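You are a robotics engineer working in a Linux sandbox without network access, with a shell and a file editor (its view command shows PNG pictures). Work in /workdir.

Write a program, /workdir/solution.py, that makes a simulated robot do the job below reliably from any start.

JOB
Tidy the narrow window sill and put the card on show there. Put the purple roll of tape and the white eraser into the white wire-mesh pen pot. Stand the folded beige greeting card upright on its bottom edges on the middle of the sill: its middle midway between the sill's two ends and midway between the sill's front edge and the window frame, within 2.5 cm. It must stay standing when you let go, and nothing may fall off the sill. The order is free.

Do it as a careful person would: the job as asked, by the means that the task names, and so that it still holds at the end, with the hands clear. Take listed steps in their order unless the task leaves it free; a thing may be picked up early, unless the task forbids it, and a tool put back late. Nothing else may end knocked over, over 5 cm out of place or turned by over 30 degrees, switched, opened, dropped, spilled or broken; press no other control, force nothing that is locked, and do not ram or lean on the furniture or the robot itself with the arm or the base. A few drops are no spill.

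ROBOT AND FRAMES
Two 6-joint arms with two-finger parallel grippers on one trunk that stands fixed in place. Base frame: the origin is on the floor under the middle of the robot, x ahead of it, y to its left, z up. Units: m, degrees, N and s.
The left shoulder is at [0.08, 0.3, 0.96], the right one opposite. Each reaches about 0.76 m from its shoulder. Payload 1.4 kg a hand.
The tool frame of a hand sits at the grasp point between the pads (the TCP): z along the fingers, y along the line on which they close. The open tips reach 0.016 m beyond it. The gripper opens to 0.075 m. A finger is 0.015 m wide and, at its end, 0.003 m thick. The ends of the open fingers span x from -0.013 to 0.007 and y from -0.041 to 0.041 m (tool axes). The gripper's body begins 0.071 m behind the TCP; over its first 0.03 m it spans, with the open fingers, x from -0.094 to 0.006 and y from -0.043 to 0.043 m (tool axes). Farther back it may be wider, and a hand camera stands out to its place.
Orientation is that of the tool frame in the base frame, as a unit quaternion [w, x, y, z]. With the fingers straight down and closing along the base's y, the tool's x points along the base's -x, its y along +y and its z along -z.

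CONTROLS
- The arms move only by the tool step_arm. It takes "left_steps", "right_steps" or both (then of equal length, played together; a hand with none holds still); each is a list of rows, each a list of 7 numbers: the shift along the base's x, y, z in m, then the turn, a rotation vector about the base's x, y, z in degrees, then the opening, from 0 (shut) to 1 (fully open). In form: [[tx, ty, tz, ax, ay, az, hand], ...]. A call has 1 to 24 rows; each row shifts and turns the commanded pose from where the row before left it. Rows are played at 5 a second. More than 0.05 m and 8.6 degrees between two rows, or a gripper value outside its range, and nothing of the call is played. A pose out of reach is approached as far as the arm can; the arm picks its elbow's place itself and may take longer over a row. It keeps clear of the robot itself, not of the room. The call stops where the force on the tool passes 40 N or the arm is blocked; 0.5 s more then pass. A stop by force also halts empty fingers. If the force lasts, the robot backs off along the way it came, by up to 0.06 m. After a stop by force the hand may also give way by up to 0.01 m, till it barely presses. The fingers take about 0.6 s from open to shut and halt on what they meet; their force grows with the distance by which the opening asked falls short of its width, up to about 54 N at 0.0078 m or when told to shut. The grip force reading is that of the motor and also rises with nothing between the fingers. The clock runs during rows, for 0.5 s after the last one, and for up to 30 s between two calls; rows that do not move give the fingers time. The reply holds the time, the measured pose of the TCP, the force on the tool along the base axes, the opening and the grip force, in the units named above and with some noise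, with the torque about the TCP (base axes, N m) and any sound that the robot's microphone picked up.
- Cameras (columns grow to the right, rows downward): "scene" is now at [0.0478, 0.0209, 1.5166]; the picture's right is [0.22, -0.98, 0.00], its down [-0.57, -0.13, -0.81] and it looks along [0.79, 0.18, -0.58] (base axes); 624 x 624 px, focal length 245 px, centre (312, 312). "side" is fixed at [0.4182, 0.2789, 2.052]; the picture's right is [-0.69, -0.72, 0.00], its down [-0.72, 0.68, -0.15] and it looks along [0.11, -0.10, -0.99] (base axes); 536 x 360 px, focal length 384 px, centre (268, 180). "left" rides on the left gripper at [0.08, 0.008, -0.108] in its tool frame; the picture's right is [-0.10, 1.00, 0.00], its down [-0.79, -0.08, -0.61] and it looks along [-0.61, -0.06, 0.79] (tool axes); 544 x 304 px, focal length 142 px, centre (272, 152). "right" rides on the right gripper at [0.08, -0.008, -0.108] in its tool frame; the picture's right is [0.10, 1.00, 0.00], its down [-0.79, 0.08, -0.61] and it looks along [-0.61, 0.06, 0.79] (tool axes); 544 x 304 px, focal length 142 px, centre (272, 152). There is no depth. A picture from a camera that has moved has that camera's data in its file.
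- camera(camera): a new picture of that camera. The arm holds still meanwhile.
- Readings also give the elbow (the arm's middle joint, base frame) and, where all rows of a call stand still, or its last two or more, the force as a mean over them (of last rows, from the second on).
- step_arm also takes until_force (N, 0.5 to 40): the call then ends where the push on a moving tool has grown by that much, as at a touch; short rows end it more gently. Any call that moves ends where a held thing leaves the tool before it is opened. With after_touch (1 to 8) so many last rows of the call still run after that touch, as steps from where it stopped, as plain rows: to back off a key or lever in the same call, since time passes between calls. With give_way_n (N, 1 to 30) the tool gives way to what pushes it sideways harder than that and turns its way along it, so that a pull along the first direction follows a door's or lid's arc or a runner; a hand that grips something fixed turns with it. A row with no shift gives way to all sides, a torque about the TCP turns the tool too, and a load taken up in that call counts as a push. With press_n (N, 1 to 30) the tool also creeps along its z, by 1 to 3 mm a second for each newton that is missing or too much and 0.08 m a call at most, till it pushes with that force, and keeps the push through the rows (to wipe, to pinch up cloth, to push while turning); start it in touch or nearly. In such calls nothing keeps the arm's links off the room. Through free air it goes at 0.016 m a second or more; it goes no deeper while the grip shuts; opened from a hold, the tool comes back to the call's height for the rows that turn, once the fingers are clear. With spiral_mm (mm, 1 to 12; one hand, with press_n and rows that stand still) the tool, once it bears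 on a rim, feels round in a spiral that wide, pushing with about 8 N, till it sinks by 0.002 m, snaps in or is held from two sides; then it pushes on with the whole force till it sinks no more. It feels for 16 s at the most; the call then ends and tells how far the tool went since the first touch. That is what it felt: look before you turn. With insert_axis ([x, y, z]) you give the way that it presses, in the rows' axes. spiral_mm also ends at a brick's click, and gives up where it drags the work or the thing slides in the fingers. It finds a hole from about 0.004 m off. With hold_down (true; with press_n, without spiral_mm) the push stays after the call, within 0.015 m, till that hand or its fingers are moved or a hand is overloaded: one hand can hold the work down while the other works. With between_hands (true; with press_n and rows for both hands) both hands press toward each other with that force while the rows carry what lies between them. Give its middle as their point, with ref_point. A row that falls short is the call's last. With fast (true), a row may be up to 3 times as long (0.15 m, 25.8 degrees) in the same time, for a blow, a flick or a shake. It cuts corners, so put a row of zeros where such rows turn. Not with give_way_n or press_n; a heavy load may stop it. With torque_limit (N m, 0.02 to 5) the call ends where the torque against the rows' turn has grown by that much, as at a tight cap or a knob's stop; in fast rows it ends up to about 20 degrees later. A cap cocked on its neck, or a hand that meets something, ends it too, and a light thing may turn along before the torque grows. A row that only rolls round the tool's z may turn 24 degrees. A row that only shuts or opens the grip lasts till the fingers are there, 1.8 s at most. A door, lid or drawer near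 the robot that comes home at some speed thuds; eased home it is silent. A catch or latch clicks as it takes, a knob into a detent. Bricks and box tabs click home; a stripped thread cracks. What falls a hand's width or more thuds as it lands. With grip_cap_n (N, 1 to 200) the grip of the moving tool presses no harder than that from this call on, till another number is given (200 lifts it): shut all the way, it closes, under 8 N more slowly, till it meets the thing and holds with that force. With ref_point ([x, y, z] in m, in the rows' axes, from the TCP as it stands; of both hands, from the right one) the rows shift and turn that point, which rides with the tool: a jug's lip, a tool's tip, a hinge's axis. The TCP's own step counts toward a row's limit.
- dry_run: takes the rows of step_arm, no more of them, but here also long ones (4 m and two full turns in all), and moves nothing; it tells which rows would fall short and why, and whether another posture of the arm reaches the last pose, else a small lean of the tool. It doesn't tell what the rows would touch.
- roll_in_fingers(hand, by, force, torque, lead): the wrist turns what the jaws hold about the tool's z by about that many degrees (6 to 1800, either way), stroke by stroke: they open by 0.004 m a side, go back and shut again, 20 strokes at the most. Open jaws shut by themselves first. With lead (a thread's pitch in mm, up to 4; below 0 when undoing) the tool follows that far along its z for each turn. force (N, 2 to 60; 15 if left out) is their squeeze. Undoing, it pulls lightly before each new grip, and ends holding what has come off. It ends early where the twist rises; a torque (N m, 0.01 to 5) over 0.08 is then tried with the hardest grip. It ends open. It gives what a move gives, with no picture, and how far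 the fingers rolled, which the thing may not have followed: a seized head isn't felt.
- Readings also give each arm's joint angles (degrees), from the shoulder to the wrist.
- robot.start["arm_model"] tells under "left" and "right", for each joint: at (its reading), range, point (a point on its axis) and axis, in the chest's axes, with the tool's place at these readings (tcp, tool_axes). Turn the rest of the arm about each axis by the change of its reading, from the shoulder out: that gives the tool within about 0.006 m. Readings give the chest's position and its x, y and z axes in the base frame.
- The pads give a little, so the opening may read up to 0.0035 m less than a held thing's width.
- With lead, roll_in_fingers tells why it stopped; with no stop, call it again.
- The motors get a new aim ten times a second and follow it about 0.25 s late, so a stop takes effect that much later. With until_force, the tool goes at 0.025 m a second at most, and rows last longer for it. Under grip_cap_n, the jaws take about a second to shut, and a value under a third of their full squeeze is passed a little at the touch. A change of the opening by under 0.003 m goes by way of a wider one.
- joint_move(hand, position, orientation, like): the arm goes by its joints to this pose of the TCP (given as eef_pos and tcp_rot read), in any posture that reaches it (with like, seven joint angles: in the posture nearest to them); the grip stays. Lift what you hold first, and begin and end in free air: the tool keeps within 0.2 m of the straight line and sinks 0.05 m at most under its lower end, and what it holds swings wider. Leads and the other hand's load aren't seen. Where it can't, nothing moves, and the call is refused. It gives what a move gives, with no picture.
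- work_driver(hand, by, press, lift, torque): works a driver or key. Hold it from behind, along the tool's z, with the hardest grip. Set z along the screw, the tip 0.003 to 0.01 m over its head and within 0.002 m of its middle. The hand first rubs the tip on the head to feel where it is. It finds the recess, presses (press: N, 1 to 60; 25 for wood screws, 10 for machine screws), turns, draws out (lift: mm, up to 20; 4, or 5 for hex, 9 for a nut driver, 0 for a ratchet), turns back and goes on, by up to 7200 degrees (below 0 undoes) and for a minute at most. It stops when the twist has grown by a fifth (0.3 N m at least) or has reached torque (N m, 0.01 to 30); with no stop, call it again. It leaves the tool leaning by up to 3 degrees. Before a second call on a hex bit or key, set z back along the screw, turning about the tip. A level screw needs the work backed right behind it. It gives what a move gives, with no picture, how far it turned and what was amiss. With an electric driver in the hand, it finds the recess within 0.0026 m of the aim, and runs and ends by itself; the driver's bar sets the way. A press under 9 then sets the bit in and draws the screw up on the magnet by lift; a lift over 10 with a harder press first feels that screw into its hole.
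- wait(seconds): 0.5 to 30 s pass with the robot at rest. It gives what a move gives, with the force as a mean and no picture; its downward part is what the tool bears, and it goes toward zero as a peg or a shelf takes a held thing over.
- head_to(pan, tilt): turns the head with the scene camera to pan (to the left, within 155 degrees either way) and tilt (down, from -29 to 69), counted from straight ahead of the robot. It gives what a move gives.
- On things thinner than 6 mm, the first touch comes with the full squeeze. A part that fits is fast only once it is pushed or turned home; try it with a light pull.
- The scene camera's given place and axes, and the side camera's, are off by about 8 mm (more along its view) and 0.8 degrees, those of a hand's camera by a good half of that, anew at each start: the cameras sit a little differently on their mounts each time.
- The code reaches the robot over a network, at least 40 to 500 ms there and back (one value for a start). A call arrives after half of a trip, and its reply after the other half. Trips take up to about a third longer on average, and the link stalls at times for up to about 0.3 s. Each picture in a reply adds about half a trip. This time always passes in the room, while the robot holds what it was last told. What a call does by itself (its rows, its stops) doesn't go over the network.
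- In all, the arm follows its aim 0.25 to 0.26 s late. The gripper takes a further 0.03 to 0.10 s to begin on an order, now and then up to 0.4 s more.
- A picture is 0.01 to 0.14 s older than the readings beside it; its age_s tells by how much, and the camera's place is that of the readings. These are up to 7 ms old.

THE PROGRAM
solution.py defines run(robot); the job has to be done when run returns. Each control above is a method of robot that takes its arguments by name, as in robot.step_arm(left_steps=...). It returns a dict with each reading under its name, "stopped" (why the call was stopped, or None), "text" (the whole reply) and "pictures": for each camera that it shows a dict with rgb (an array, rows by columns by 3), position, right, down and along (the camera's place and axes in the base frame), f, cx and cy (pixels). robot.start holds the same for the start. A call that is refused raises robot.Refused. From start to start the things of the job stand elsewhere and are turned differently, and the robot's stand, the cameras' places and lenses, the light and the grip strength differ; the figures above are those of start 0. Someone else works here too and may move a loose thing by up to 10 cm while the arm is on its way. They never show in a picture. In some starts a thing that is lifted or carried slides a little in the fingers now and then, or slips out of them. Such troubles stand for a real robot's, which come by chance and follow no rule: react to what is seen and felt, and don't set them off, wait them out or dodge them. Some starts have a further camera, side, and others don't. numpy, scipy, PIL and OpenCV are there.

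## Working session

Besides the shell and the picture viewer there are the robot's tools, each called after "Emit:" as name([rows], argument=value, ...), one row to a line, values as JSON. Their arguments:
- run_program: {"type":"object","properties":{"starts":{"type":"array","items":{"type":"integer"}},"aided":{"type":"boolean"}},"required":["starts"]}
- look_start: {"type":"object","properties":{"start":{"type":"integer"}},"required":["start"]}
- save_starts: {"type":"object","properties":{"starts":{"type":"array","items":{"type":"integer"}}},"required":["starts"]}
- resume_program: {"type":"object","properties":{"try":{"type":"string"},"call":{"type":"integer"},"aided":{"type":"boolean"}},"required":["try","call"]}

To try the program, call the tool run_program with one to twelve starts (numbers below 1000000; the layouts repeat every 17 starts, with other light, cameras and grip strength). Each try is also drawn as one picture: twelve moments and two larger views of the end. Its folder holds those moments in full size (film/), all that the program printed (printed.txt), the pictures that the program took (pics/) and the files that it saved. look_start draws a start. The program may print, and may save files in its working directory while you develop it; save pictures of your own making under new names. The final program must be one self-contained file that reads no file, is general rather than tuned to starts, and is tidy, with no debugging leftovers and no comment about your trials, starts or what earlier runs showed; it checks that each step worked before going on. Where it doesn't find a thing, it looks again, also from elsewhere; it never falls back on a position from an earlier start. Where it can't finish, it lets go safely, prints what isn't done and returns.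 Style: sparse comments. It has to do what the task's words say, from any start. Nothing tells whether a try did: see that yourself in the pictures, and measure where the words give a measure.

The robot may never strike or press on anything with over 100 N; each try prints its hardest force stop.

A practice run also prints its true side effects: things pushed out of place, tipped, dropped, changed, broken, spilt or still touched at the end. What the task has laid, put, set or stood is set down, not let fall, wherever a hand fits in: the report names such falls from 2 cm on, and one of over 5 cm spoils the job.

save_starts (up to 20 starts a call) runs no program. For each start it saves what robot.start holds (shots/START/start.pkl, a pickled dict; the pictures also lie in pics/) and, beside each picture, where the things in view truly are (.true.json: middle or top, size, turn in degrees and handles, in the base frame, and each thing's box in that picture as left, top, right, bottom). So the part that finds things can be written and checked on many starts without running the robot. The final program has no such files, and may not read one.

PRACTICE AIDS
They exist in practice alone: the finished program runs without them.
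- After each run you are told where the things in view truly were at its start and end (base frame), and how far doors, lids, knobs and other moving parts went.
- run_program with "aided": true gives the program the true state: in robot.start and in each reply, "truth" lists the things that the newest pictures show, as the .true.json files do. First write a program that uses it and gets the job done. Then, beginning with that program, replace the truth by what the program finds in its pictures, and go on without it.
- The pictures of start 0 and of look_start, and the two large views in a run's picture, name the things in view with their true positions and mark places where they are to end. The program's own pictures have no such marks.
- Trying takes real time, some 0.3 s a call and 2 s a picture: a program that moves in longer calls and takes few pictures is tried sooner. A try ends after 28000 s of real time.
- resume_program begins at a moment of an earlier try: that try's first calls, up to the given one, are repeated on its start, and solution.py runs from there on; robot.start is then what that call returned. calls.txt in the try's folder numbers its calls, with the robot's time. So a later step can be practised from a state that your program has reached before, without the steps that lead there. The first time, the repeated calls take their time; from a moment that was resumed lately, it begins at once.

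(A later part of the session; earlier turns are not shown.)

```bash
cd /workdir && cat src/d_arm.py src/e_room.py src/f_plan.py
```

```text
# ---------------------------------------------------------------- kinematics

UPPER_ARM, FOREARM, FOREARM_BEND = 0.264, 0.2522, 13.8
WRIST_IN_TOOL, WRIST_LINK = np.array([-0.044, 0, -0.167]), 0.074


def posture(root, p, R):
    """Joint places and axes for tool poses, and the reach to spare (m, below 0 out of reach)."""
    z = R[..., 2]
    wrist = p + R @ WRIST_IN_TOOL
    out = unit((wrist - root) * [1, 1, 0])
    side = np.cross(UP, out)
    link = unit(z - (z * side).sum(-1, keepdims=True) * side)
    shoulder, pitch = root + 0.02 * out, wrist - WRIST_LINK * link
    span = np.linalg.norm(pitch - shoulder, axis=-1)

    def lean(v):
        return np.arctan2((v * out).sum(-1), v[..., 2])

    inner = np.arccos(np.clip((UPPER_ARM ** 2 + span ** 2 - FOREARM ** 2) / (2 * UPPER_ARM * span), -1, 1))
    upper = (lean(pitch - shoulder) - inner)[..., None]
    elbow = shoulder + UPPER_ARM * (np.sin(upper) * out + np.cos(upper) * UP)
    yaw_axis = np.cross(side, link)
    wrist_pitch = (np.degrees(lean(link) - lean(pitch - elbow)) - FOREARM_BEND + 180) % 360 - 180
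    wrist_yaw = np.degrees(np.arcsin(np.clip((z * side).sum(-1), -1, 1)))
    roll = np.degrees(np.arccos(np.clip((R[..., 0] * yaw_axis).sum(-1), -1, 1)))
    angles = np.minimum.reduce([84 - np.abs(wrist_pitch), 78 - np.abs(wrist_yaw), 116 - roll])
    spare = np.minimum(1.3 * (UPPER_ARM + FOREARM - span), 0.008 + 0.002 * angles)
    places = np.stack([root + 0 * wrist, shoulder, elbow, pitch, wrist, wrist], -2)
    return places, np.stack([UP + 0 * side, side, side, side, yaw_axis, z], -2), spare


# ---------------------------------------------------------------- room and plans
# A hand pose is (x, y, z, heading, tilt, opening), in m and degrees.

FULL_OPENING, ROOMY = 0.075, 0.02
# Boxes, low and high corner: wall, bottom rail, glass, mullion, left stile, sash, its handle, reveals.
FIXTURES = np.array([
    [0, -2, -1, 1, 2, -.03], [.085, -1, -1, 1, 1, .05], [.108, -1, -1, 1, 1, 1], [.08, -.012, -1, 1, .032, 1],
    [.084, .615, -1, 1, 1, 1], [.065, -1, .037, 1, -.008, 1], [0, -.065, .3, 1, -.025, .48],
    [0, .665, -1, 1, 2, 1], [0, -2, -1, 1, -.665, 1],
])
SILL = np.array([SILL_FRONT, -SILL_HALF, -.03, 1, SILL_HALF, 0])
# Spheres (x, y, z, radius) in tool axes; a finger's y counts from its pad.
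FINGER = np.array([
    [.006, .0015, .015, .0015], [-.005, .0015, .015, .0015], [.005, .002, .007, .002], [-.011, .002, .007, .002],
    [.004, .003, -.001, .003], [-.017, .003, -.001, .003], [.003, .004, -.009, .004], [-.022, .004, -.011, .004],
    [.002, .005, -.017, .005], [-.032, .004, -.02, .004], [.001, .007, -.026, .007], [-.043, .004, -.03, .004],
    [-.001, .009, -.036, .009], [-.025, .009, -.04, .009], [-.058, .005, -.042, .005], [-.003, .011, -.047, .011],
    [-.005, .014, -.058, .014], [-.035, .013, -.06, .013], [-.075, .006, -.051, .006], [-.094, .006, -.056, .006],
])
PALM = np.r_[grid([-.087, -.047, -.007], [-.035, 0, .035], [-.083], [.015]),
             grid([-.044], [0], [-.115, -.15], [.033]), [[-.044, 0, -.185, .045]]]
LENS = np.array([[.087, 0, -.118, .023], [.05, 0, -.122, .013], [.015, 0, -.125, .013]])


class Stuck(Exception):
    """A step can't be done as things stand."""


def box_distance(P, box):
    return outside(*[np.maximum(box[i] - P[..., i], P[..., i] - box[i + 3]) for i in range(3)])


def axes(poses):
    return aim(poses[..., 3], poses[..., 4])


def carried(points, poses):
    """Points given in tool axes, at each hand pose."""
    return points @ np.swapaxes(axes(poses), -1, -2) + poses[..., None, :3]


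def tip_drop(tilt):
    return 0.016 * np.cos(np.radians(tilt)) + 0.007 * np.sin(np.radians(tilt))


def shifted(pose, by):
    return pose + np.concatenate([by, np.zeros(np.shape(by))], -1)


def stride(a, b):
    """Length of a move, with turns counted as the way that the wrist goes."""
    d = b - a
    return np.linalg.norm(d[..., :3], axis=-1) + 0.002 * np.linalg.norm(d[..., 3:5], axis=-1)


class Load:
    """A thing in the fingers: its own axes R and foot t in tool axes."""

    def __init__(self, thing, place, hand):
        R, t = thing.frames(place)
        self.thing, self.R, self.t = thing, axes(hand).T @ R[0], (t[0] - hand[:3]) @ axes(hand)
        self.hull = thing.hull @ self.R.T + self.t
        self.middle = self.t + self.R[:, 2] * thing.height / 2
        self.least_width = 0.00015 if thing is CARD else 0.007
        self.tilt, self.twist, self.level = hand[4], np.degrees(place[2]) - hand[3], hand[2]


class Room:
    """Where the things stand, and how much room a hand has among them."""

    def __init__(self):
        self.places = {}

    def gap(self, P, without=()):
        gap = np.minimum.reduce([box_distance(P, box) for box in FIXTURES])
        for thing, place in self.places.items():
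            if thing not in without:
                gap = np.minimum(gap, self.gap_to(thing, place, P))
        return gap

    def gap_to(self, thing, place, P):
        R, t = thing.frames(place)
        return thing.distance((P - t[0]) @ R[0])

    def clearance(self, root, poses, load=None, target=None, into=None):
        """Least free room of arm and load at each pose; what may come close has an allowance."""
        R = axes(poses)
        joints, _, room = posture(root, poses[:, :3], R)
        within = room > -0.005
        poses, R, joints = poses[within], R[within], joints[within]
        spheres = np.r_[FINGER, FINGER * [1, -1, 1, 1], PALM, LENS]
        side = np.r_[np.repeat([1, -1], len(FINGER)), np.zeros(len(PALM) + len(LENS))]
        P = carried(spheres[:, :3], poses) + (side * poses[:, 5:] / 2)[..., None] * R[:, None, :, 1]
        P = np.concatenate([P, joints[:, 3:4], 0.6 * joints[:, 3:4] + 0.4 * joints[:, 2:3]], 1)
        radius, finger = np.r_[spheres[:, 3], 0.05, 0.045], np.r_[side, 0, 0] != 0
        gap = np.minimum(self.gap(P, (target, into)), box_distance(P, SILL) + ROOMY * finger)
        if target in self.places:
            gap = np.minimum(gap, self.gap_to(target, self.places[target], P) + 0.005)
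        if into is not None:
            gap = np.minimum(gap, self.gap_to_rim(P))
        gap = (gap - radius).min(1)
        if load is not None:
            P = carried(load.hull, poses)
            gap = np.minimum(gap, np.minimum(self.gap(P, (into,)) + 0.004, box_distance(P, SILL) + 0.012).min(1))
            if into is not None:
                gap = np.minimum(gap, self.gap_to_rim(P).min(1))
        room[within] = np.minimum(room[within], gap)
        return room

    def gap_to_rim(self, P):
        Q = P - self.places[POT] * [1, 1, 0]
        return outside(np.abs(np.hypot(Q[..., 0], Q[..., 1]) - 0.038) - 0.002, Q[..., 2] - POT.height + 0.005)

    def best(self, cost, room_of, want):
        """Index and room of the candidate with the least cost, where a lack of room costs too."""
        order, found = np.argsort(cost), (np.inf, 0, -1.0)
        for i in range(0, len(order), 300):
            part = order[i:i + 300]
            if cost[part[0]] >= found[0]:
                break
            room = room_of(part)
            total = cost[part] + np.maximum(want - room, 0) ** 2 / want * 4
            k = total.argmin()
            found = min(found, (total[k], part[k], room[k]))
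        return found[1:]

    def route(self, root, a, b, load=None, target=None):
        """Poses that lead from a to b clear of everything; a load goes low and over the sill."""
        def vias(end, other):
            heights = np.r_[end[2] + [0, .015, .04, .09], max(a[2], b[2]) + 0.04, 0.2]
            if load is not None:
                heights = np.r_[heights, other[2] + [0, .015]]
            places = grid(end[0] - np.array([0, .025, .06, .13]), [end[1]], np.unique(heights))
            return np.concatenate([np.c_[places, np.tile([*turned[3:5], b[5]], (len(places), 1))]
                                   for turned in (end, other)])

        first, last = vias(a, b), vias(b, a)
        pairs = grid(range(len(first)), range(len(last))).astype(int)
        paths = np.stack(np.broadcast_arrays(a, first[pairs[:, 0]], last[pairs[:, 1]], b), 1)
        legs = stride(paths[:, :-1], paths[:, 1:])
        if load is not None:
            middles = (paths[:, :-1] + paths[:, 1:]) / 2
            legs = legs * (1 + 15 * (middles[..., 2] - load.level).clip(0) + 100 * (-0.02 - middles[..., 0]).clip(0))
        cost = legs.sum(1) + 0.01 * (legs > 1e-6).sum(1)
        ends = self.clearance(root, np.array([a, b]), load, target)
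        share = np.linspace(0, 1, 8 + int(stride(a, b) / 0.025))[1:, None]
        order, found = np.argsort(cost), (np.inf, 0, 0)
        for i in range(0, min(len(order), 1500), 30):
            part = order[i:i + 30]
            if cost[part[0]] >= found[0]:
                break
            poses = (paths[part, :-1, None] + share * np.diff(paths[part], axis=1)[:, :, None]).reshape(-1, 6)
            want = np.minimum(ends[0] + 0.25 * stride(a, poses), ends[1] + 0.25 * stride(b, poses)).clip(None, 0.018)
            room = self.clearance(root, poses, load, target)
            lack = (want - room).clip(0).reshape(len(part), -1).max(1)
            total = cost[part] + lack ** 2 * 4000
            k = total.argmin()
            found = min(found, (total[k], part[k], room.reshape(len(part), -1)[k].min()))
        if found[2] < min(0, *ends) - 0.003:
            raise Stuck('no free way for the hand')
        return paths[found[1], 1:]


class Grasp:
    """A hand pose round a thing, the pose to come from, the width to expect and the load that results."""

    def __init__(self, room, root, thing):
        self.thing, place = thing, room.places[thing]
        make = {TAPE: self.round_tape, CARD: self.on_card}.get(thing, self.round_eraser)
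        poses, back, cost, settled, width = make(place)

        def room_of(i):
            gaps = [room.clearance(root, shifted(poses[i], k * back[i]), target=thing) for k in (0, 0.5, 1)]
            if thing is CARD:
                R, t = CARD.frames(settled[i])
                gaps.append(room.gap(CARD.hull @ R.transpose(0, 2, 1) + t[:, None], (CARD,)).min(1) + 0.012)
            return np.minimum.reduce(gaps)

        i, self.room = room.best(cost, room_of, 0.014)
        self.pose, self.before, self.width = poses[i], shifted(poses[i], back[i]), width[i]
        self.place, self.load = place, Load(thing, settled[i], poses[i])

    @staticmethod
    def low_poses(middle, heading, tilt, short, opening, slant, above):
        at = middle - (0.004 + short[:, None]) * ahead(heading) + np.outer(tip_drop(tilt) + above, UP)
        back = 0.045 * (np.outer(np.cos(slant), UP) - np.sin(slant)[:, None] * ahead(heading))
        return np.c_[at, heading, tilt, opening], back

    def round_tape(self, place):
        heading, tilt, short, opening, slant = grid(steps(90, 5), np.arange(20, 76, 2.5), [0, .004],
                                                    [.054, .062], [0.3, 1.0]).T
        poses, back = self.low_poses(place * [1, 1, 0], heading, tilt, short, opening, slant, 0.001)
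        cost = 5e-5 * np.abs(heading) + 1e-4 * np.abs(tilt - 38) + 0.8 * short + 0.001 * slant
        return poses, back, cost, np.tile(place, (len(poses), 1)), np.full(len(poses), 2 * TAPE.radius)

    def round_eraser(self, place):
        length, thickness, _ = self.thing.size
        tilts, slants = np.arange(15, 71, 5), [0.3, 1.0]
        across = grid([-360, -180, 0, 180, 360], steps(24, 6), tilts, [-.008, 0, .008, .016],
                      thickness + np.array([.018, .03]), slants)
        endwise = grid([-270, -90, 90, 270], steps(8, 4), tilts, [0, .004], [FULL_OPENING], slants)
        rows = np.r_[across, endwise]
        rows = rows[np.abs(np.degrees(place[2]) + rows[:, 0] + rows[:, 1]) < 110]
        quarter, askew, tilt, short, opening, slant = rows.T
        heading, endwise = np.degrees(place[2]) + quarter + askew, quarter % 180 != 0
        middle = place * [1, 1, 0] - (short * ~endwise)[:, None] * ahead(heading - askew)
        poses, back = self.low_poses(middle, heading, tilt, short * endwise, opening, slant, -0.001)
        cost = (2e-5 * np.abs(heading) + 1e-4 * np.abs(tilt - 32) + 0.3 * np.abs(short) + 0.001 * slant
                + 2e-5 * askew ** 2 + endwise * (0.006 + 0.5 * short))
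        settled = np.c_[np.tile(place[:2], (len(rows), 1)), place[2] + np.radians(askew)]
        return poses, back, cost, settled, np.where(endwise, length, thickness)

    def on_card(self, place):
        """Pinches a panel by its free edge, flat, with one finger inside the fold."""
        panel, askew, tilt, z, opening = grid([0, 1], steps(15, 5), np.arange(50, 96, 5), [.085, .105, .125],
                                              [.032, .044]).T
        edge = np.where(panel[:, None], CARD.rear, CARD.front)
        inward = unit(CARD.fold - edge)
        pinch = edge + 0.016 * inward
        heading = (np.degrees(place[2] + np.arctan2(inward[:, 1], inward[:, 0])) + askew + 180) % 360 - 180
        poses = np.c_[CARD.place(pinch, place) + np.outer(z, UP), heading, tilt, opening]
        yaw = place[2] + np.radians(askew)
        foot = poses[:, :3] - (turn(np.outer(yaw, UP)) @ pinch[..., None])[..., 0]
        cost = 1e-4 * np.abs(tilt - 65) + 0.05 * np.abs(z - 0.105) + 6e-4 * np.abs(askew)
        return poses, -0.055 * ahead(heading), cost, np.c_[foot[:, :2], yaw], np.zeros(len(poses))


def plan_view(room, root, grasp):
    """A pose near the grasp from which the hand camera looks down on the thing."""
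    pose, tall = grasp.pose, grasp.thing is CARD
    turned, tilt, back, rise = grid([0, 0.25, 0.5, 1], np.arange(25, 71, 5), [.075, .11, .15] if tall else [0, .025, .05, .08],
                                    [0, .02, .04] if tall else [.05, .07, .1, .13]).T
    heading = pose[3] * (1 - turned)
    at = pose[:3] - back[:, None] * ahead(heading) + np.outer(rise, UP)
    poses = np.c_[at, heading, tilt, np.full(len(at), pose[5])]
    eye = carried(LENS[:1, :3], poses)[:, 0, 2]
    cost = (0.1 * stride(poses, grasp.before) + 0.5 * (0.1 - eye).clip(0) + 2e-4 * (np.abs(heading) - 55).clip(0)
            + 4e-4 * (tilt - 55).clip(0))
    i, gap = room.best(cost, lambda i: room.clearance(root, poses[i]), ROOMY)
    return poses[i], gap


def plan_release(room, root, load, width):
    """The pose that holds a load lowest in the pot's mouth, the pose over it, and the room there."""
    heading, tilt, z = grid(steps(75, 7.5), np.arange(15, 96, 5), np.arange(0.07, 0.135, 0.004)).T
    poses = np.c_[np.zeros((len(z), 3)), heading, tilt, np.full(len(z), min(width + 0.012, FULL_OPENING))]
    poses[:, :3] = room.places[POT] * [1, 1, 0] + np.outer(z, UP) - axes(poses) @ load.middle
    lowest = carried(load.hull, poses)[..., 2].min(1)
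    rise = np.outer(np.maximum(POT.height + 0.02 - lowest, 0.138 - poses[:, 2]).clip(0.005), UP)
    cost = 0.3 * z + 2e-5 * np.abs(heading) + 3e-5 * np.abs(tilt - load.tilt) + 2e-4 * (tilt - 55).clip(0)

    def room_of(i):
        return np.minimum.reduce([room.clearance(root, shifted(poses[i], k * rise[i]), load, into=POT)
                                  for k in (0, 0.33, 0.67, 1)])

    i, gap = room.best(cost, room_of, 0.013)
    return poses[i], shifted(poses[i], rise[i]), gap


def plan_beside(room, root, load, start, over):
    """A low pose beside the pot, so that a load rises only at the end of its way; None if there is none."""
    way = over[1] - start[1]
    short, height, x = grid(np.arange(0.12, abs(way) - 0.03, 0.015), [0.015, 0.03], [0.01, 0.025]).T
    if len(short):
        hull = carried(load.hull, over)
        poses = shifted(over, np.c_[x - hull[:, 0].mean(), -np.sign(way) * short, height - hull[:, 2].min()])
        i, gap = room.best(0.05 * short + 0.3 * height - 0.05 * x, lambda i: room.clearance(root, poses[i], load), ROOMY)
        if gap > 0.012:
            return poses[i]
    return None


def plan_setting(room, root, load, places, cost, opening):
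    """Picks one of several places (x, y, yaw) for a load; gives the hand's pose, the place and the room."""
    heading = (np.degrees(places[:, 2]) - load.twist + 180) % 360 - 180
    poses = np.c_[np.zeros((len(places), 3)), heading, np.full(len(places), load.tilt), np.full(len(places), opening)]
    poses[:, :3] = places * [1, 1, 0] - axes(poses) @ load.t

    def room_of(i):
        overhang = carried(load.hull, poses[i])[..., 0].min(1) - SILL_FRONT
        return np.minimum.reduce([room.clearance(root, shifted(poses[i], 0.008 * UP), load), overhang,
                                  room.clearance(root, poses[i]) + 0.002])

    i, gap = room.best(cost, room_of, 0.014)
    return poses[i], places[i], gap
```

```bash
cd /workdir && cat src/g_ctl.py src/h_job.py
```

```text
# ---------------------------------------------------------------- arms

FIRST_DOUBT = np.diag(np.r_[np.radians([0.6, 1.1, 0.8, 2.2, 1.8, 3.0]), 0.006, 0.006, 0.009] ** 2)
NEW_DOUBT = np.diag(np.r_[np.radians([0.12, 0.1, 0.1, 0.15, 0.2, 0.2]), 0.001, 0.001, 0.001] ** 2)
JOINT_PLAY = np.radians([0.18, 0.62, 0.3, 0.22, 0.26, 0.15])


class Dropped(Stuck):
    """The load has left the fingers."""


def reading(reply, hand):
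    w, x, y, z = reply[hand + '_tcp_rot']
    return np.array(reply[hand + '_eef_pos'], float), Rotation.from_quat([x, y, z, w]).as_matrix()


def hide_hand(view, p, R, opening):
    finger = np.array([[.007, 0, .018], [-.005, 0, .016], [.007, .004, .016], [.007, .027, -.062],
                       [.007, 0, -.07], [-.06, 0, -.04], [-.06, .02, -.07]]) + [0, opening / 2, 0]
    for part in (finger, finger * [1, -1, 1], grid([-.1, .009], [-.046, .046], [-.062, -.1]),
                 grid([-.07, -.012], [-.032, .032], [-.1, -.2])):
        view.hide(part @ R.T + p)


class Arm:
    """Moves one hand in the sill's frame. Its pictures keep a Kalman filter of the readings' errors:
    an offset for each joint and a shift of the whole arm."""

    def __init__(self, robot, hand):
        self.robot, self.hand, self.side = robot, hand, 1 if hand == 'left' else -1
        self.base = np.array(robot.start['chest position']) + [0.06, 0.3 * self.side, 0]
        self.origin = np.zeros(3)
        self.error, self.lag = np.zeros(9), np.zeros(6)
        self.doubt = FIRST_DOUBT
        self.load, self.opening, self.parked, self.oriented = None, FULL_OPENING, False, False
        self.note(robot.start)
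        view = View(robot.start['pictures'][hand])
        p, R = self.read
        view.p, view.R = (view.p - p) @ R, R.T @ view.R
        shift, match = view.mount()
        self.eye, self.eye_axes = view.p + shift * (match > 0.45), view.R

    @property
    def root(self):
        return self.base - self.origin + self.error[6:]

    def note(self, reply):
        self.read = self.aimed = reading(reply, self.hand)
        self.width, self.grip = reply[self.hand + '_grip_width'], reply[self.hand + '_grasp_force']

    def jacobian(self, p, R, offset=np.zeros(3)):
        places, joints, _ = posture(self.base, p, R)
        return np.block([[np.cross(joints, p + R @ offset - places).T, np.eye(3)], [joints.T, np.zeros((3, 3))]])

    def true(self, p, R):
        e = self.jacobian(p, R) @ self.error
        return p - self.origin + e[:3], turn(e[3:]) @ R

    def as_read(self, pose):
        p, R = pose[:3] + self.origin, axes(pose)
        for _ in range(3):
            e = self.jacobian(p, R) @ self.error
            p, R = pose[:3] + self.origin - e[:3], turn(-e[3:]) @ axes(pose)
        return p, R

    def pose(self):
        p, R = self.true(*self.read)
        heading = np.degrees(np.arctan2(-R[0, 1], R[1, 1]))
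        return np.r_[p, heading, np.degrees(np.arctan2(R[:, 2] @ ahead(heading), -R[2, 2])), self.opening]

    def play(self, rows, **options):
        for i in range(0, len(rows), 24):
            try:
                reply = self.robot.step_arm(**{self.hand + '_steps': np.round(rows[i:i + 24], 5).tolist()}, **options)
            except self.robot.Refused as refusal:
                raise Stuck(f'the {self.hand} arm refused a move: {refusal}') from None
            self.note(reply)
            if self.load is not None and self.width < self.load.least_width:
                thing, self.load = self.load.thing, None
                raise Dropped(f'the {thing.name} has left the fingers')
            if reply['stopped']:
                raise Stuck(f"the {self.hand} arm was stopped: {reply['stopped']}")

    def past_friction(self, step, p, R):
        """Lengthens a step by the play of the joints that it turns back."""
        J = self.jacobian(p, R)[:, :6]
        JW = J.T * [1, 1, 1, .04, .04, .04]
        turns = np.linalg.solve(JW @ J + 1e-5 * np.eye(6), JW @ step)
        before, self.lag = self.lag, np.clip(self.lag + 3 * turns, -JOINT_PLAY, JOINT_PLAY)
        return step + J @ (self.lag - before)

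    def move(self, poses, pace=0.03, touching=False):
        """Straight legs through the poses, at a pace in m a row; a held load stays gripped."""
        (p, R), last, rows = self.aimed, self.pose(), []
        for pose in poses:
            if rows and stride(last, pose) < 1e-6:
                continue
            if self.load is None:
                self.opening = pose[5]
            n = int(np.ceil(max(np.linalg.norm(pose[:3] - last[:3]) / pace,
                                np.linalg.norm(pose[3:5] - last[3:5]) / min(6.5, 300 * pace), 1)))
            fingers = 0.0 if self.load is not None else self.opening / FULL_OPENING
            for k in range(1, n + 1):
                q, S = self.as_read(last + (pose - last) * k / n)
                step = self.past_friction(np.r_[q - p, turn_of(S @ R.T)], q, S)
                step[3:] = np.degrees(step[3:])
                parts = int(max(np.linalg.norm(step[:3]) / 0.045, np.linalg.norm(step[3:]) / 8)) + 1
                rows += [np.r_[step / parts, fingers]] * parts
                p, R = q, S
            rows.append(np.r_[np.zeros(6), fingers])
            last = pose
        self.parked = False
        self.play(rows[:-1])
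        if touching:
            self.aimed = p, R

    def miss(self, pose):
        return (self.pose() - pose)[:3]

    def settle(self, pose, within=0.002):
        """Makes up for what the soft joints leave undone, but does not press on against something."""
        for _ in range(4):
            miss, read = self.miss(pose), self.read[0]
            off = np.linalg.norm(miss)
            if off < within and np.abs(self.pose() - pose)[3:5].max() < 600 * within:
                return
            if off < within + 0.025:
                self.move([pose])
            if off > 0.009 and self.miss(pose) @ miss > 0.75 * off ** 2:
                self.aimed = read - miss * (2 if off < within + 0.025 else 1), self.read[1]
                raise Stuck(f'the {self.hand} hand does not get to its place')

    def set_fingers(self, opening, rows=2, **options):
        aimed, self.opening = self.aimed, opening
        self.play([np.r_[np.zeros(6), opening / FULL_OPENING]] * rows, **options)
        self.aimed = aimed

    def set_camera(self, view):
        p, R = self.true(*self.read)
        view.p, view.R = p + R @ self.eye, R @ self.eye_axes

    def sight(self, view, J, doubt):
        """Locates a picture within this doubt: how far the camera is off, the noise in that, its support."""
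        self.set_camera(view)
        p, R, spread = view.p, view.R, 3 * np.sqrt(np.diag(J @ doubt @ J.T))
        noise, support = view.locate(np.clip(spread[:3], 0.005, 0.03), np.clip(np.degrees(spread[3:].max()), 1.5, 10))
        return np.r_[view.p - p, turn_of(view.R @ R.T)], noise + np.diag([0.0007] * 3 + [0.0017] * 3) ** 2, support

    def look(self):
        """A picture from the hand, located against the window."""
        view = View(self.robot.camera(camera=self.hand)['pictures'][self.hand])
        self.set_camera(view)
        p, R = self.true(*self.read)
        hide_hand(view, p, R, self.width)
        if self.load is not None:
            view.hide(self.load.hull @ R.T + p)
        J, self.doubt = self.jacobian(*self.read, self.eye), self.doubt + NEW_DOUBT

        def surprise():
            return miss @ np.linalg.solve(J @ self.doubt @ J.T + noise, miss)

        miss, noise, support = self.sight(view, J, self.doubt)
        if surprise() > 30 or support < 1:
            wide = self.sight(view, J, self.doubt + FIRST_DOUBT)
            if wide[2] > max(3, 0.95 * support):
                (miss, noise, support), self.doubt = wide, self.doubt + FIRST_DOUBT
        if support > 0.8:
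            S = J @ self.doubt @ J.T + noise * max(1, surprise() / 20)
            gain = self.doubt @ J.T @ np.linalg.inv(S)
            self.error, self.doubt = self.error + gain @ miss, self.doubt - gain @ J @ self.doubt
            self.oriented = True
        self.set_camera(view)
        view.prepare()
        return view

    def rest_pose(self):
        return np.r_[self.root + [0.19, 0.12 * self.side, -0.12], 20 * self.side, 0, FULL_OPENING]

    def ready_pose(self):
        return np.r_[self.root + [0.26, 0.02 * self.side, 0.12], 0, 30, FULL_OPENING]


# ---------------------------------------------------------------- the job

GOAL, TOLERANCE = np.array([0.002, 0.0]), 0.012
THINGS = STAMP, CARD, POT, TAPE, ERASER
GRIP_FORCE, LIFT, MOST_TRIES = 25, 0.012, 7


class Job:
    def __init__(self, robot):
        self.robot, self.room, self.origin = robot, Room(), None
        self.arms = [Arm(robot, 'left'), Arm(robot, 'right')]
        self.places, self.last_seen = self.room.places, {}
        self.stowed, self.tries = set(), {TAPE: 0, ERASER: 0, CARD: 0}
        self.held = None

    # ---- looking

    def head_view(self, pan):
        self.robot.head_to(pan=pan, tilt=40)
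        view = View(self.robot.camera(camera='scene')['pictures']['scene'])
        given = view.p
        if self.origin is None:
            view.p = given - [0.55, 0.05, 0.95]
            view.locate([0.15, 0.25, 0.08], 3)
        else:
            view.p = given - self.origin
        if view.locate([0.025] * 3, 3)[1] < 3:
            return None
        if self.origin is None:
            self.origin = given - view.p
            for arm in self.arms:
                arm.origin = self.origin
        view.prepare()
        return view

    def read_view(self, view, things, anywhere=False):
        """Updates the places of these things from a picture; returns those that it shows."""
        seen = set()
        for thing in THINGS:
            if thing in things and thing not in self.stowed:
                near = None if anywhere else self.places.get(thing)
                place, score = thing.find(view, near)
                if score > thing.enough * (1.5 if near is None and thing is ERASER and view.p[2] > 0.4 else 1):
                    self.places[thing] = self.last_seen[thing] = place
                    seen.add(thing)
            if thing in self.places:
                view.hide(thing.place(thing.hull, self.places[thing]))
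        return seen

    def survey(self):
        """Clears the arms from the head's view and finds the things anew."""
        for arm in self.arms:
            self.park(arm)
        seen = set()
        for pan in (0, 18, -18):
            view = self.head_view(pan)
            if view is not None:
                seen |= self.read_view(view, set(THINGS) - seen, anywhere=True)
                if {CARD, POT} <= seen:
                    return
        if self.origin is None:
            raise Stuck('the window sill is not in sight')
        for thing in {CARD, POT} - seen:
            self.places.pop(thing, None)

    def overview(self, arm, y):
        poses = grid([-0.13, -0.16], [y], [0.15, 0.19], [0], [30, 40], [FULL_OPENING])
        i, _ = self.room.best(1e-4 * np.arange(len(poses)), lambda i: self.room.clearance(arm.root, poses[i]), ROOMY)
        self.go(arm, poses[i], 0.01)
        return self.read_view(arm.look(), {POT, TAPE, ERASER} | {CARD} - set(self.places))

    def search(self, thing):
        """Looks along the sill with the hand cameras till it sees the thing."""
        start = self.last_seen.get(thing, [0, 0.15])[1]
        for y in sorted(start + steps(1.2, 0.13), key=lambda y: abs(y - start - 0.01)):
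            if abs(y) < 0.57 and thing in self.overview(self.arms[int(y < -0.08)], y):
                return
        self.tries[thing] = self.tries.get(thing, 0) + 2
        raise Stuck(f'the {thing.name} is not in sight')

    def look_near(self, arm, thing):
        """Refreshes what stands round the hand; gives how far the thing has moved, or None if unseen."""
        before, y = self.places[thing], arm.pose()[1]
        near = {t for t in (POT, TAPE, ERASER) if t not in self.places or abs(self.places[t][1] - y) < 0.2}
        if thing in self.read_view(arm.look(), near - {arm.load and arm.load.thing} | {thing}):
            return np.linalg.norm((self.places[thing] - before)[:2])
        return None

    # ---- moving

    def go(self, arm, pose, within=0.004):
        for other in self.arms:
            if other is not arm:
                self.park(other)
        if arm.parked:
            arm.move([arm.ready_pose()], 0.04)
        arm.move(self.room.route(arm.root, arm.pose(), pose, arm.load), 0.03 if arm.load is None else 0.018)
        arm.settle(pose, within)

    def park(self, arm):
        if not arm.parked:
            if arm.pose()[2] > arm.root[2] - 0.04:
                self.go(arm, arm.ready_pose(), 0.03)
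            arm.move([arm.rest_pose()], 0.04)
            arm.parked = True

    def grasp(self, arm, thing):
        grasp = Grasp(self.room, arm.root, thing)
        if grasp.room < 0.002:
            raise Stuck(f'no room to take the {thing.name}')
        return grasp

    def approach(self, arm, thing):
        """Brings the hand before the thing, till two looks agree on its place."""
        still = 0.02 if thing is CARD else 0.008
        for _ in range(5):
            self.go(arm, plan_view(self.room, arm.root, self.grasp(arm, thing))[0])
            moved = self.look_near(arm, thing)
            if moved is None:
                del self.places[thing]
                raise Stuck(f'the {thing.name} is not where it was')
            if moved < still + 0.004:
                before = self.grasp(arm, thing).before
                self.go(arm, before, 0.003)
                if carried(arm.eye[None], before)[0, 2] < 0.045 or (self.look_near(arm, thing) or 0) < still:
                    return
        raise Stuck(f'the {thing.name} does not keep still')

    def pick(self, thing):
        """Takes a thing with the arm that has room for it, and lifts it a little."""
        arm = max(self.arms, key=lambda arm: min(Grasp(self.room, arm.root, thing).room, 0.007))
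        if not arm.oriented:
            self.overview(arm, arm.root[1] - 0.08 * arm.side)
        self.approach(arm, thing)
        grasp = self.grasp(arm, thing)
        if stride(arm.pose(), grasp.before) > 0.008:
            self.go(arm, grasp.before, 0.003)
        try:
            self.close_on(arm, grasp)
        except Stuck:
            arm.set_fingers(grasp.pose[5])
            arm.move([grasp.before], 0.012)
            raise
        del self.places[thing]
        arm.load, arm.opening, self.held = grasp.load, arm.width, grasp
        arm.move([shifted(grasp.pose, LIFT * UP)], 0.005)
        return arm

    def close_on(self, arm, grasp):
        over = shifted(grasp.pose, UP * (0 if grasp.thing is CARD else 0.008))
        arm.move([over], 0.01)
        arm.settle(over, 0.003)
        if grasp.thing is not CARD:
            arm.move([grasp.pose], 0.004, touching=True)
        arm.set_fingers(0, 5, grip_cap_n=GRIP_FORCE)
        if grasp.thing is CARD:
            arm.set_fingers(0, 3)
        if abs(arm.width - grasp.width) > 0.006 or arm.width < grasp.load.least_width:
            raise Stuck(f'the fingers missed the {grasp.thing.name}')

    def set_down(self, arm, places, cost):
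        """Stands the load on the best of these places and draws the hand back."""
        load, grasp = arm.load, self.held
        pose, place, gap = plan_setting(self.room, arm.root, load, places, cost, grasp.pose[5])
        if gap < 0.002:
            raise Stuck(f'no room to set the {load.thing.name} down')
        self.go(arm, shifted(pose, LIFT * UP), 0.003)
        arm.look()
        arm.settle(shifted(pose, LIFT * UP))
        arm.move([shifted(pose, -0.002 * UP)], 0.004, touching=True)
        self.let_go(arm, pose, place)

    def let_go(self, arm, pose, place):
        grasp, arm.load = self.held, None
        self.places[grasp.thing] = self.last_seen[grasp.thing] = place
        arm.set_fingers(0.5 * (grasp.width + grasp.pose[5]))
        arm.set_fingers(grasp.pose[5])
        back = turn(np.radians(pose[3] - grasp.pose[3]) * UP) @ (grasp.before - grasp.pose)[:3]
        arm.move([shifted(pose, back + 0.003 * UP)], 0.012)

    def put_aside(self, arm, y):
        """Sets the load down on a free spot near y."""
        yaw = self.held.place[2]
        places = grid([0.002, 0.02], y + steps(0.7, 0.02), yaw + np.radians(steps(60, 30)))
        self.set_down(arm, places, 0.05 * np.abs(places[:, 1] - y) + 0.004 * np.abs(places[:, 2] - yaw))

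    # ---- steps

    def over_pot(self, arm):
        """Brings the load over the pot's mouth; gives the poses to let go at and to rise to."""
        moved = np.inf
        for k in range(6):
            inside, over, gap = plan_release(self.room, arm.root, arm.load, self.held.width)
            if gap < 0.004:
                return None
            if moved is not None and moved < 0.006:
                arm.settle(over, 0.003)
                return inside, over
            beside = plan_beside(self.room, arm.root, arm.load, arm.pose(), over) if k == 0 else None
            if beside is not None:
                self.go(arm, beside, 0.02)
            self.go(arm, over if moved is not None else shifted(over, np.array([-0.02, 0.03 * (-1) ** k, 0.01])))
            moved = self.look_near(arm, POT)
        raise Stuck('the pot is not where it was')

    def put_in_pot(self, thing):
        arm = self.pick(thing)
        poses = self.over_pot(arm)
        if poses is None:
            self.put_aside(arm, self.places[POT][1])
            raise Stuck(f'the pot is out of reach of the {arm.hand} hand')
        inside, over = poses
        try:
            arm.move([inside], 0.005, touching=True)
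            if np.linalg.norm(arm.miss(inside)[:2]) > 0.009:
                raise Stuck(f'the {thing.name} does not go into the pot')
            arm.load = None
            arm.set_fingers(inside[5], 4)
        finally:
            arm.move([shifted(over, 0.005 * UP)], 0.012)
        self.check_stowed(arm, thing)

    def check_stowed(self, arm, thing):
        view = arm.look()
        self.read_view(view, {POT})
        place, score = thing.find(view, self.places[POT], 0.2)
        if score > 1.3 * thing.enough:
            self.places[thing] = self.last_seen[thing] = place
            raise Stuck(f'the {thing.name} lies beside the pot')
        self.stowed.add(thing)

    def stand_card(self):
        arm = self.pick(CARD)
        places = grid([GOAL[0]], steps(0.5, 0.02), np.radians(steps(40, 5)))
        self.set_down(arm, places, 0.1 * np.abs(places[:, 1]) + 0.02 * np.abs(places[:, 2]))
        self.survey()

    def recover(self, trouble):
        """Empties the hands; what has left them has to be found anew."""
        for arm in self.arms:
            if arm.load is not None:
                self.put_aside(arm, arm.pose()[1])
            elif isinstance(trouble, Dropped) and not arm.parked:
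                pose = arm.pose()
                self.last_seen[self.held.thing] = pose[:3]
                pose[5] = self.held.pose[5]
                arm.move([shifted(pose, (self.held.before - self.held.pose)[:3])], 0.012)

    def undone(self):
        left = [thing for thing in (TAPE, ERASER) if thing not in self.stowed]
        if CARD not in self.places or np.linalg.norm(self.places[CARD][:2] - GOAL) > TOLERANCE:
            left.append(CARD)
        return left

    def next_thing(self):
        """The small things first, the one with room round it before the other; each gets its turn."""
        def rank(thing):
            room = max(Grasp(self.room, arm.root, thing).room for arm in self.arms) if thing in self.places else 0.009
            return self.tries[thing] // 3 + (thing is CARD) * 0.6 + np.clip(0.01 - room, 0, 0.01) * 80

        return min((thing for thing in self.undone() if self.tries[thing] < MOST_TRIES), key=rank, default=None)

    def work(self):
        self.survey()
        while thing := self.next_thing():
            self.tries[thing] += 1
            try:
                for needed in (thing,) if thing is CARD else (POT, thing):
                    if needed not in self.places:
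                        self.search(needed)
                if thing is CARD:
                    self.stand_card()
                else:
                    self.put_in_pot(thing)
            except Stuck as trouble:
                print(trouble)
                self.recover(trouble)
        for arm in self.arms:
            self.park(arm)


def run(robot):
    job = Job(robot)
    try:
        job.work()
    except Stuck as trouble:
        print(trouble)
    print('not done:', [thing.name for thing in job.undone()])
```

```bash
cd /workdir && cat dev.py ed.py tr.py show.py tplan.py && ls runs | tail -30
```

```text
# ======== development wrapper
import pickle, traceback, time
_NAMES = {'tape roll': 'washi tape roll', 'stamp': 'rubber stamp', 'pen pot': 'pen pot', 'eraser': 'eraser', 'card': 'greeting card'}
_D = dict(T={}, n=0, log=[], clock=0, job=None)
_D['txt'] = []
def _say(*a): _D['txt'].append('[%d %.0f] ' % (_D['n'], _D['clock']) + ' '.join(map(str, a)))
_print = print
def print(*a): _say('PRINT', *a); _print(*a)
def _f(v, k=1000, n=0): return '(' + ' '.join(f'{x:.{n}f}' for x in np.atleast_1d(v) * k) + ')'
def _p(p): return _f(p[:3]) + _f(p[3:5], 1) + _f(p[5])
class _Robot:
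    def __init__(s, r):
        s._r, s.start, s.Refused = r, r.start, r.Refused
        s._take(r.start); _D['log'].append(('start', {}, dict(r.start)))
    def _take(s, r):
        _D['clock'] = r.get('clock') or _D['clock']
        job = _D['job']; top = np.array(_D['T'].get('window sill', {}).get('top', [0, 0, 0]))
        held = [_NAMES[a.load.thing.name] for a in job.arms if a.load] if job else []
        for t in r.get('truth', []):
            o = _D.setdefault('O', {}).setdefault(t['name'], t)
            if t['name'] in _NAMES.values() and t['name'] not in held:
                d = np.linalg.norm(np.subtract(t['centre'], o['centre']))
                if d > 0.003:
                    _say('TRUE', t['name'], _f(o['centre'] - top), '->', _f(t['centre'] - top), 'yaw', t.get('yaw'), {k: v for k, v in t.items() if k not in ('name', 'centre', 'yaw', 'size', 'box', 'boxes')}); _D['O'][t['name']] = t
        _D['T'].update({t['name']: t for t in r.get('truth', [])}); _D['now'] = {t['name'] for t in r.get('truth', [])}
    def __getattr__(s, name):
        def call(**kw):
            r = getattr(s._r, name)(**kw); _D['n'] += 1; s._take(r); _D['log'].append((name, kw, dict(r)))
            if r.get('stopped'): _say('STOPPED', r['stopped'])
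            for l in r['text'].split('\n'):
                if 'heard' in l: _say(l)
            return r
        return call
def _true(th):
    t = _D['T'].get(_NAMES[th.name])
    if t is None or 'window sill' not in _D['T']: return None
    c = np.array(t['centre']) - _D['T']['window sill']['top']
    return np.r_[c[:2], np.radians(t['yaw'] - 90) if th is CARD else np.radians(t['yaw']) if th is ERASER else 0]
def _wrap(cls, name, after):
    f = getattr(cls, name)
    def g(s, *a, **k):
        r = f(s, *a, **k); after(s, r, *a, **k); return r
    setattr(cls, name, g)
def _found(th, r, view, near=None, *a):
    x, sc = r; g = _true(th); e = ''
    if x is not None and g is not None:
        d = x - g; m = np.pi if isinstance(th, Eraser) else 2 * np.pi; e = 'err' + _f(d[:2]) + _f((d[2] + m / 2) % m - m / 2, 57.3)
    _say('  find', th.name, 'None' if x is None else _f(x[:2]) + _f(x[2], 57.3), '%.2f' % sc, '' if sc > th.enough else 'LOW', e)
    view.found = getattr(view, 'found', []) + [(th.name, x, sc)]
    _D.setdefault('views', {})[_D['n']] = dict(p=view.p, R=view.R, found=view.found, free=np.packbits(view.free > .5))
def _held(s):
    if not s.load: return ''
    n = _NAMES[s.load.thing.name]; out = 'w %.1f' % (s.width * 1000)
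    if n in _D.get('now', ()):
        p, R = s.true(*s.read); out += ' inhand' + _f(np.array(_D['T'][n]['centre']) - _D['T']['window sill']['top'] - p - R @ s.load.middle)
    return out
_wrap(Thing, 'find', _found)
_wrap(Job, '__init__', lambda s, r, *a: _D.update(job=s))
_loc = View.locate
def _locate(s, span, ts):
    p, R = s.p, s.R; C, q = _loc(s, span, ts)
    _say('  locate', _f(span), '%.1f' % ts, 'shift', _f(s.p - p), _f(turn_of(s.R @ R.T), 57.3, 1), 'sd', _f(np.sqrt(np.diag(C))[:3], n=1), 'q %.1f' % q); return C, q
View.locate = _locate
_wrap(Arm, 'look', lambda s, r: _say('look', s.hand, _p(s.pose()), 'eye z %.0f' % (r.p[2] * 1000)))
_wrap(Arm, 'move', lambda s, r, poses, *a, **k: _say('move', s.hand[0], ' '.join(_p(p) for i, p in enumerate(poses) if i == len(poses) - 1 or stride(p, poses[i + 1]) > 1e-6), 'miss', _f((s.pose() - poses[-1])[:3], n=1), _f((s.pose() - poses[-1])[3:5], 1, 1), _held(s)))
_wrap(Arm, 'set_fingers', lambda s, r, o, *a, **k: _say('fingers', '%.0f' % (o * 1000), 'w %.1f' % (s.width * 1000), s.grip, _p(s.pose())))
_wrap(Job, 'grasp', lambda s, r, *a: _say('grasp', r.thing.name, _p(r.pose), 'room %.0f' % (r.room * 1000)))
_run = run
def run(robot):
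    t = time.time()
    try:
        _run(_Robot(robot))
    except BaseException:
        print(traceback.format_exc())
    finally:
        open('trace.txt', 'w').write('\n'.join(_D['txt']) + '\n')
        pickle.dump(dict(log=_D['log'], views=_D.get('views', {})), open('log.pkl', 'wb'))
def sub(f,a,b):
    f='/workdir/src/'+[x for x in __import__('os').listdir('/workdir/src') if x.startswith(f)][0]
    s=open(f).read();assert s.count(a)==1,(f,s.count(a),a);open(f,'w').write(s.replace(a,b))
def between(f,a,b,new):
    f='/workdir/src/'+[x for x in __import__('os').listdir('/workdir/src') if x.startswith(f)][0]
    s=open(f).read();i=s.index(a);j=s.index(b,i+1);open(f,'w').write(s[:i]+new+s[j:])
# tr.py PATTERN : troubles seen in the traces
import glob,sys,re,numpy as np
for f in sorted(glob.glob(f'runs/{sys.argv[1]}*/trace.txt'),key=lambda f:int(re.findall(r'start(\d+)',f)[0])):
    out=[];last=None;base=None
    for l in open(f):
        n=l.split(']')[0][1:].split()[0]
        m=re.search(r'TRUE (.*?) \((.*?)\) -> \((.*?)\)',l)
        if m:
            a,b=(np.array(x.split(),float) for x in m.groups()[1:])
            placed=last==m[1].split()[-1]
            if not placed: out.append(f'{n}:{m[1].split()[-1]}({m[2]})>({m[3]})')
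            else: last=None
        m=re.search(r'grasp (\w+)',l)
        if m: th={'tape':'roll'}.get(m[1],m[1])
        m=re.search(r'inhand\((.*?)\)',l)
        if m:
            v=np.array(m[1].split(),float)
            if last is None: base=v
            if np.abs(v-base).max()>4.5: out.append(f'{n}:slide {th} {(v-base).astype(int)}');base=v
            last=th
        if ('PRINT' in l and 'not done: []' not in l) or 'STOPPED' in l: out.append(f'{n}:'+l.split(' ',3)[3].strip()[:90])
    if out: print(f[5:-10].replace('start',''),' | '.join(out))
# show.py run[:call,call] ... : pictures with what was found drawn in
from util import *
import sol
from sol import *
TH={t.name:t for t in (TAPE,STAMP,POT,ERASER,CARD)}
def pics(run):
    D=pickle.load(open(f'runs/{run}/log.pkl','rb'));out={};T={}
    for n,(name,kw,r) in enumerate(D['log']):
        T={**T,**{t['name']:t for t in r.get('truth',[])}}
        if name=='camera':
            V=View(r['pictures'][kw['camera']]);V.cam=kw['camera'];V.T=T;V.found=[]
            if n in D['views']:
                d=D['views'][n];V.p,V.R,V.found=d['p'],d['R'],d['found']
            out[n]=V
    return out
def draw(V,s=1,crop=None,marks=True):
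    p=dict(rgb=V.rgb,position=V.p,right=V.R[:,0],down=V.R[:,1],along=V.R[:,2],f=V.f,cx=V.centre[0]+.5,cy=V.centre[1]+.5)
    im=overlay(p,[],s)
    for n,x,sc in V.found*marks:
        if x is None or n not in TH: continue
        th=TH[n];R,t=th.frames(x,V.p);w,_=th.shown(((V.p-t)[:,None]@R)[:,0])
        im=overlay(p,list((th.strokes@R[0].T+t[0])[w[0]>0]),s,(0,255,0) if sc>th.enough else (0,0,255),im)
    if V.cam=='scene':
        c=int(V.pixel(np.array([0,0,.05]))[1]*s) if V.found else 300*s;im=im[max(0,c-152*s):c+152*s,40*s:584*s]
    return im
if __name__=='__main__':
    ims=[];lab=[];s=1;marks=True
    for a in sys.argv[1:]:
        if a[0]=='-':
            if a=='-n':marks=False
            else:s=int(a[1:])
            continue
        run,_,calls=a.partition(':');P=pics(run)
        for n in (map(int,calls.split(',')) if calls else P):
            ims.append(draw(P[n],s,marks=marks));lab.append(f'{run[4:]}:{n}')
    mont(ims,min(len(ims),3 if s==1 else 2),'v/a.png',1,lab)
from util import *
from sol import *
import time
def room_of(i):
    s,T=load(i);o=np.array(T['window sill']['top']);R=Room()
    for th,n in((TAPE,'washi tape roll'),(STAMP,'rubber stamp'),(POT,'pen pot'),(ERASER,'eraser'),(CARD,'greeting card')):
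        if n in T:
            t=T[n];R.places[th]=np.r_[(np.array(t['centre'])-o)[:2],np.radians(t['yaw']-90) if th is CARD else np.radians((t['yaw']+90)%180-90) if th is ERASER else 0]
    return R,{h:np.array([.06,s*.3,.96])-o for h,s in(('L',1),('R',-1))}
if __name__=='__main__':
  for i in range(17):
    R,roots=room_of(i);print('==',i)
    for th in(TAPE,ERASER,CARD):
        for h in 'LR':
            t=time.time();g=Grasp(R,roots[h],th);t1=time.time()-t
            if g.room>.002:
                v,vg=plan_view(R,roots[h],g);p=R.places.pop(th)
                if th is CARD:
                    yaws=np.radians(steps(40,5));r,pl,gap=plan_setting(R,roots[h],g.load,grid([.002],[0],yaws),.02*abs(yaws),.03)
                else: r,_,gap=plan_release(R,roots[h],g.load,g.width)
                print(' ',th.name[:4],h,p.round(2),'room %.1f'%(g.room*1000),g.pose[2:].round(3),'view %.0f'%(vg*1000),v[2:5].round(2),'rel %.1f'%(gap*1000),r[2:5].round(3),'%.1f %.1f'%(t1,time.time()-t))
                if th is CARD: R.places[th]=p
                break
            else: print('  ',th.name,h,'none %.1f'%(g.room*1000),'%.1f'%t1)
004_start3
004_start4
004_start5
004_start6
004_start8
005_start1
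006_start0
006_start11
006_start14
006_start15
006_start2
006_start3
006_start4
006_start5
006_start6
006_start7
006_start8
006_start9
007_start10
007_start12
007_start13
007_start16
007_start17
007_start18
007_start19
007_start22
007_start23
007_start3
007_start4
007_start7
```

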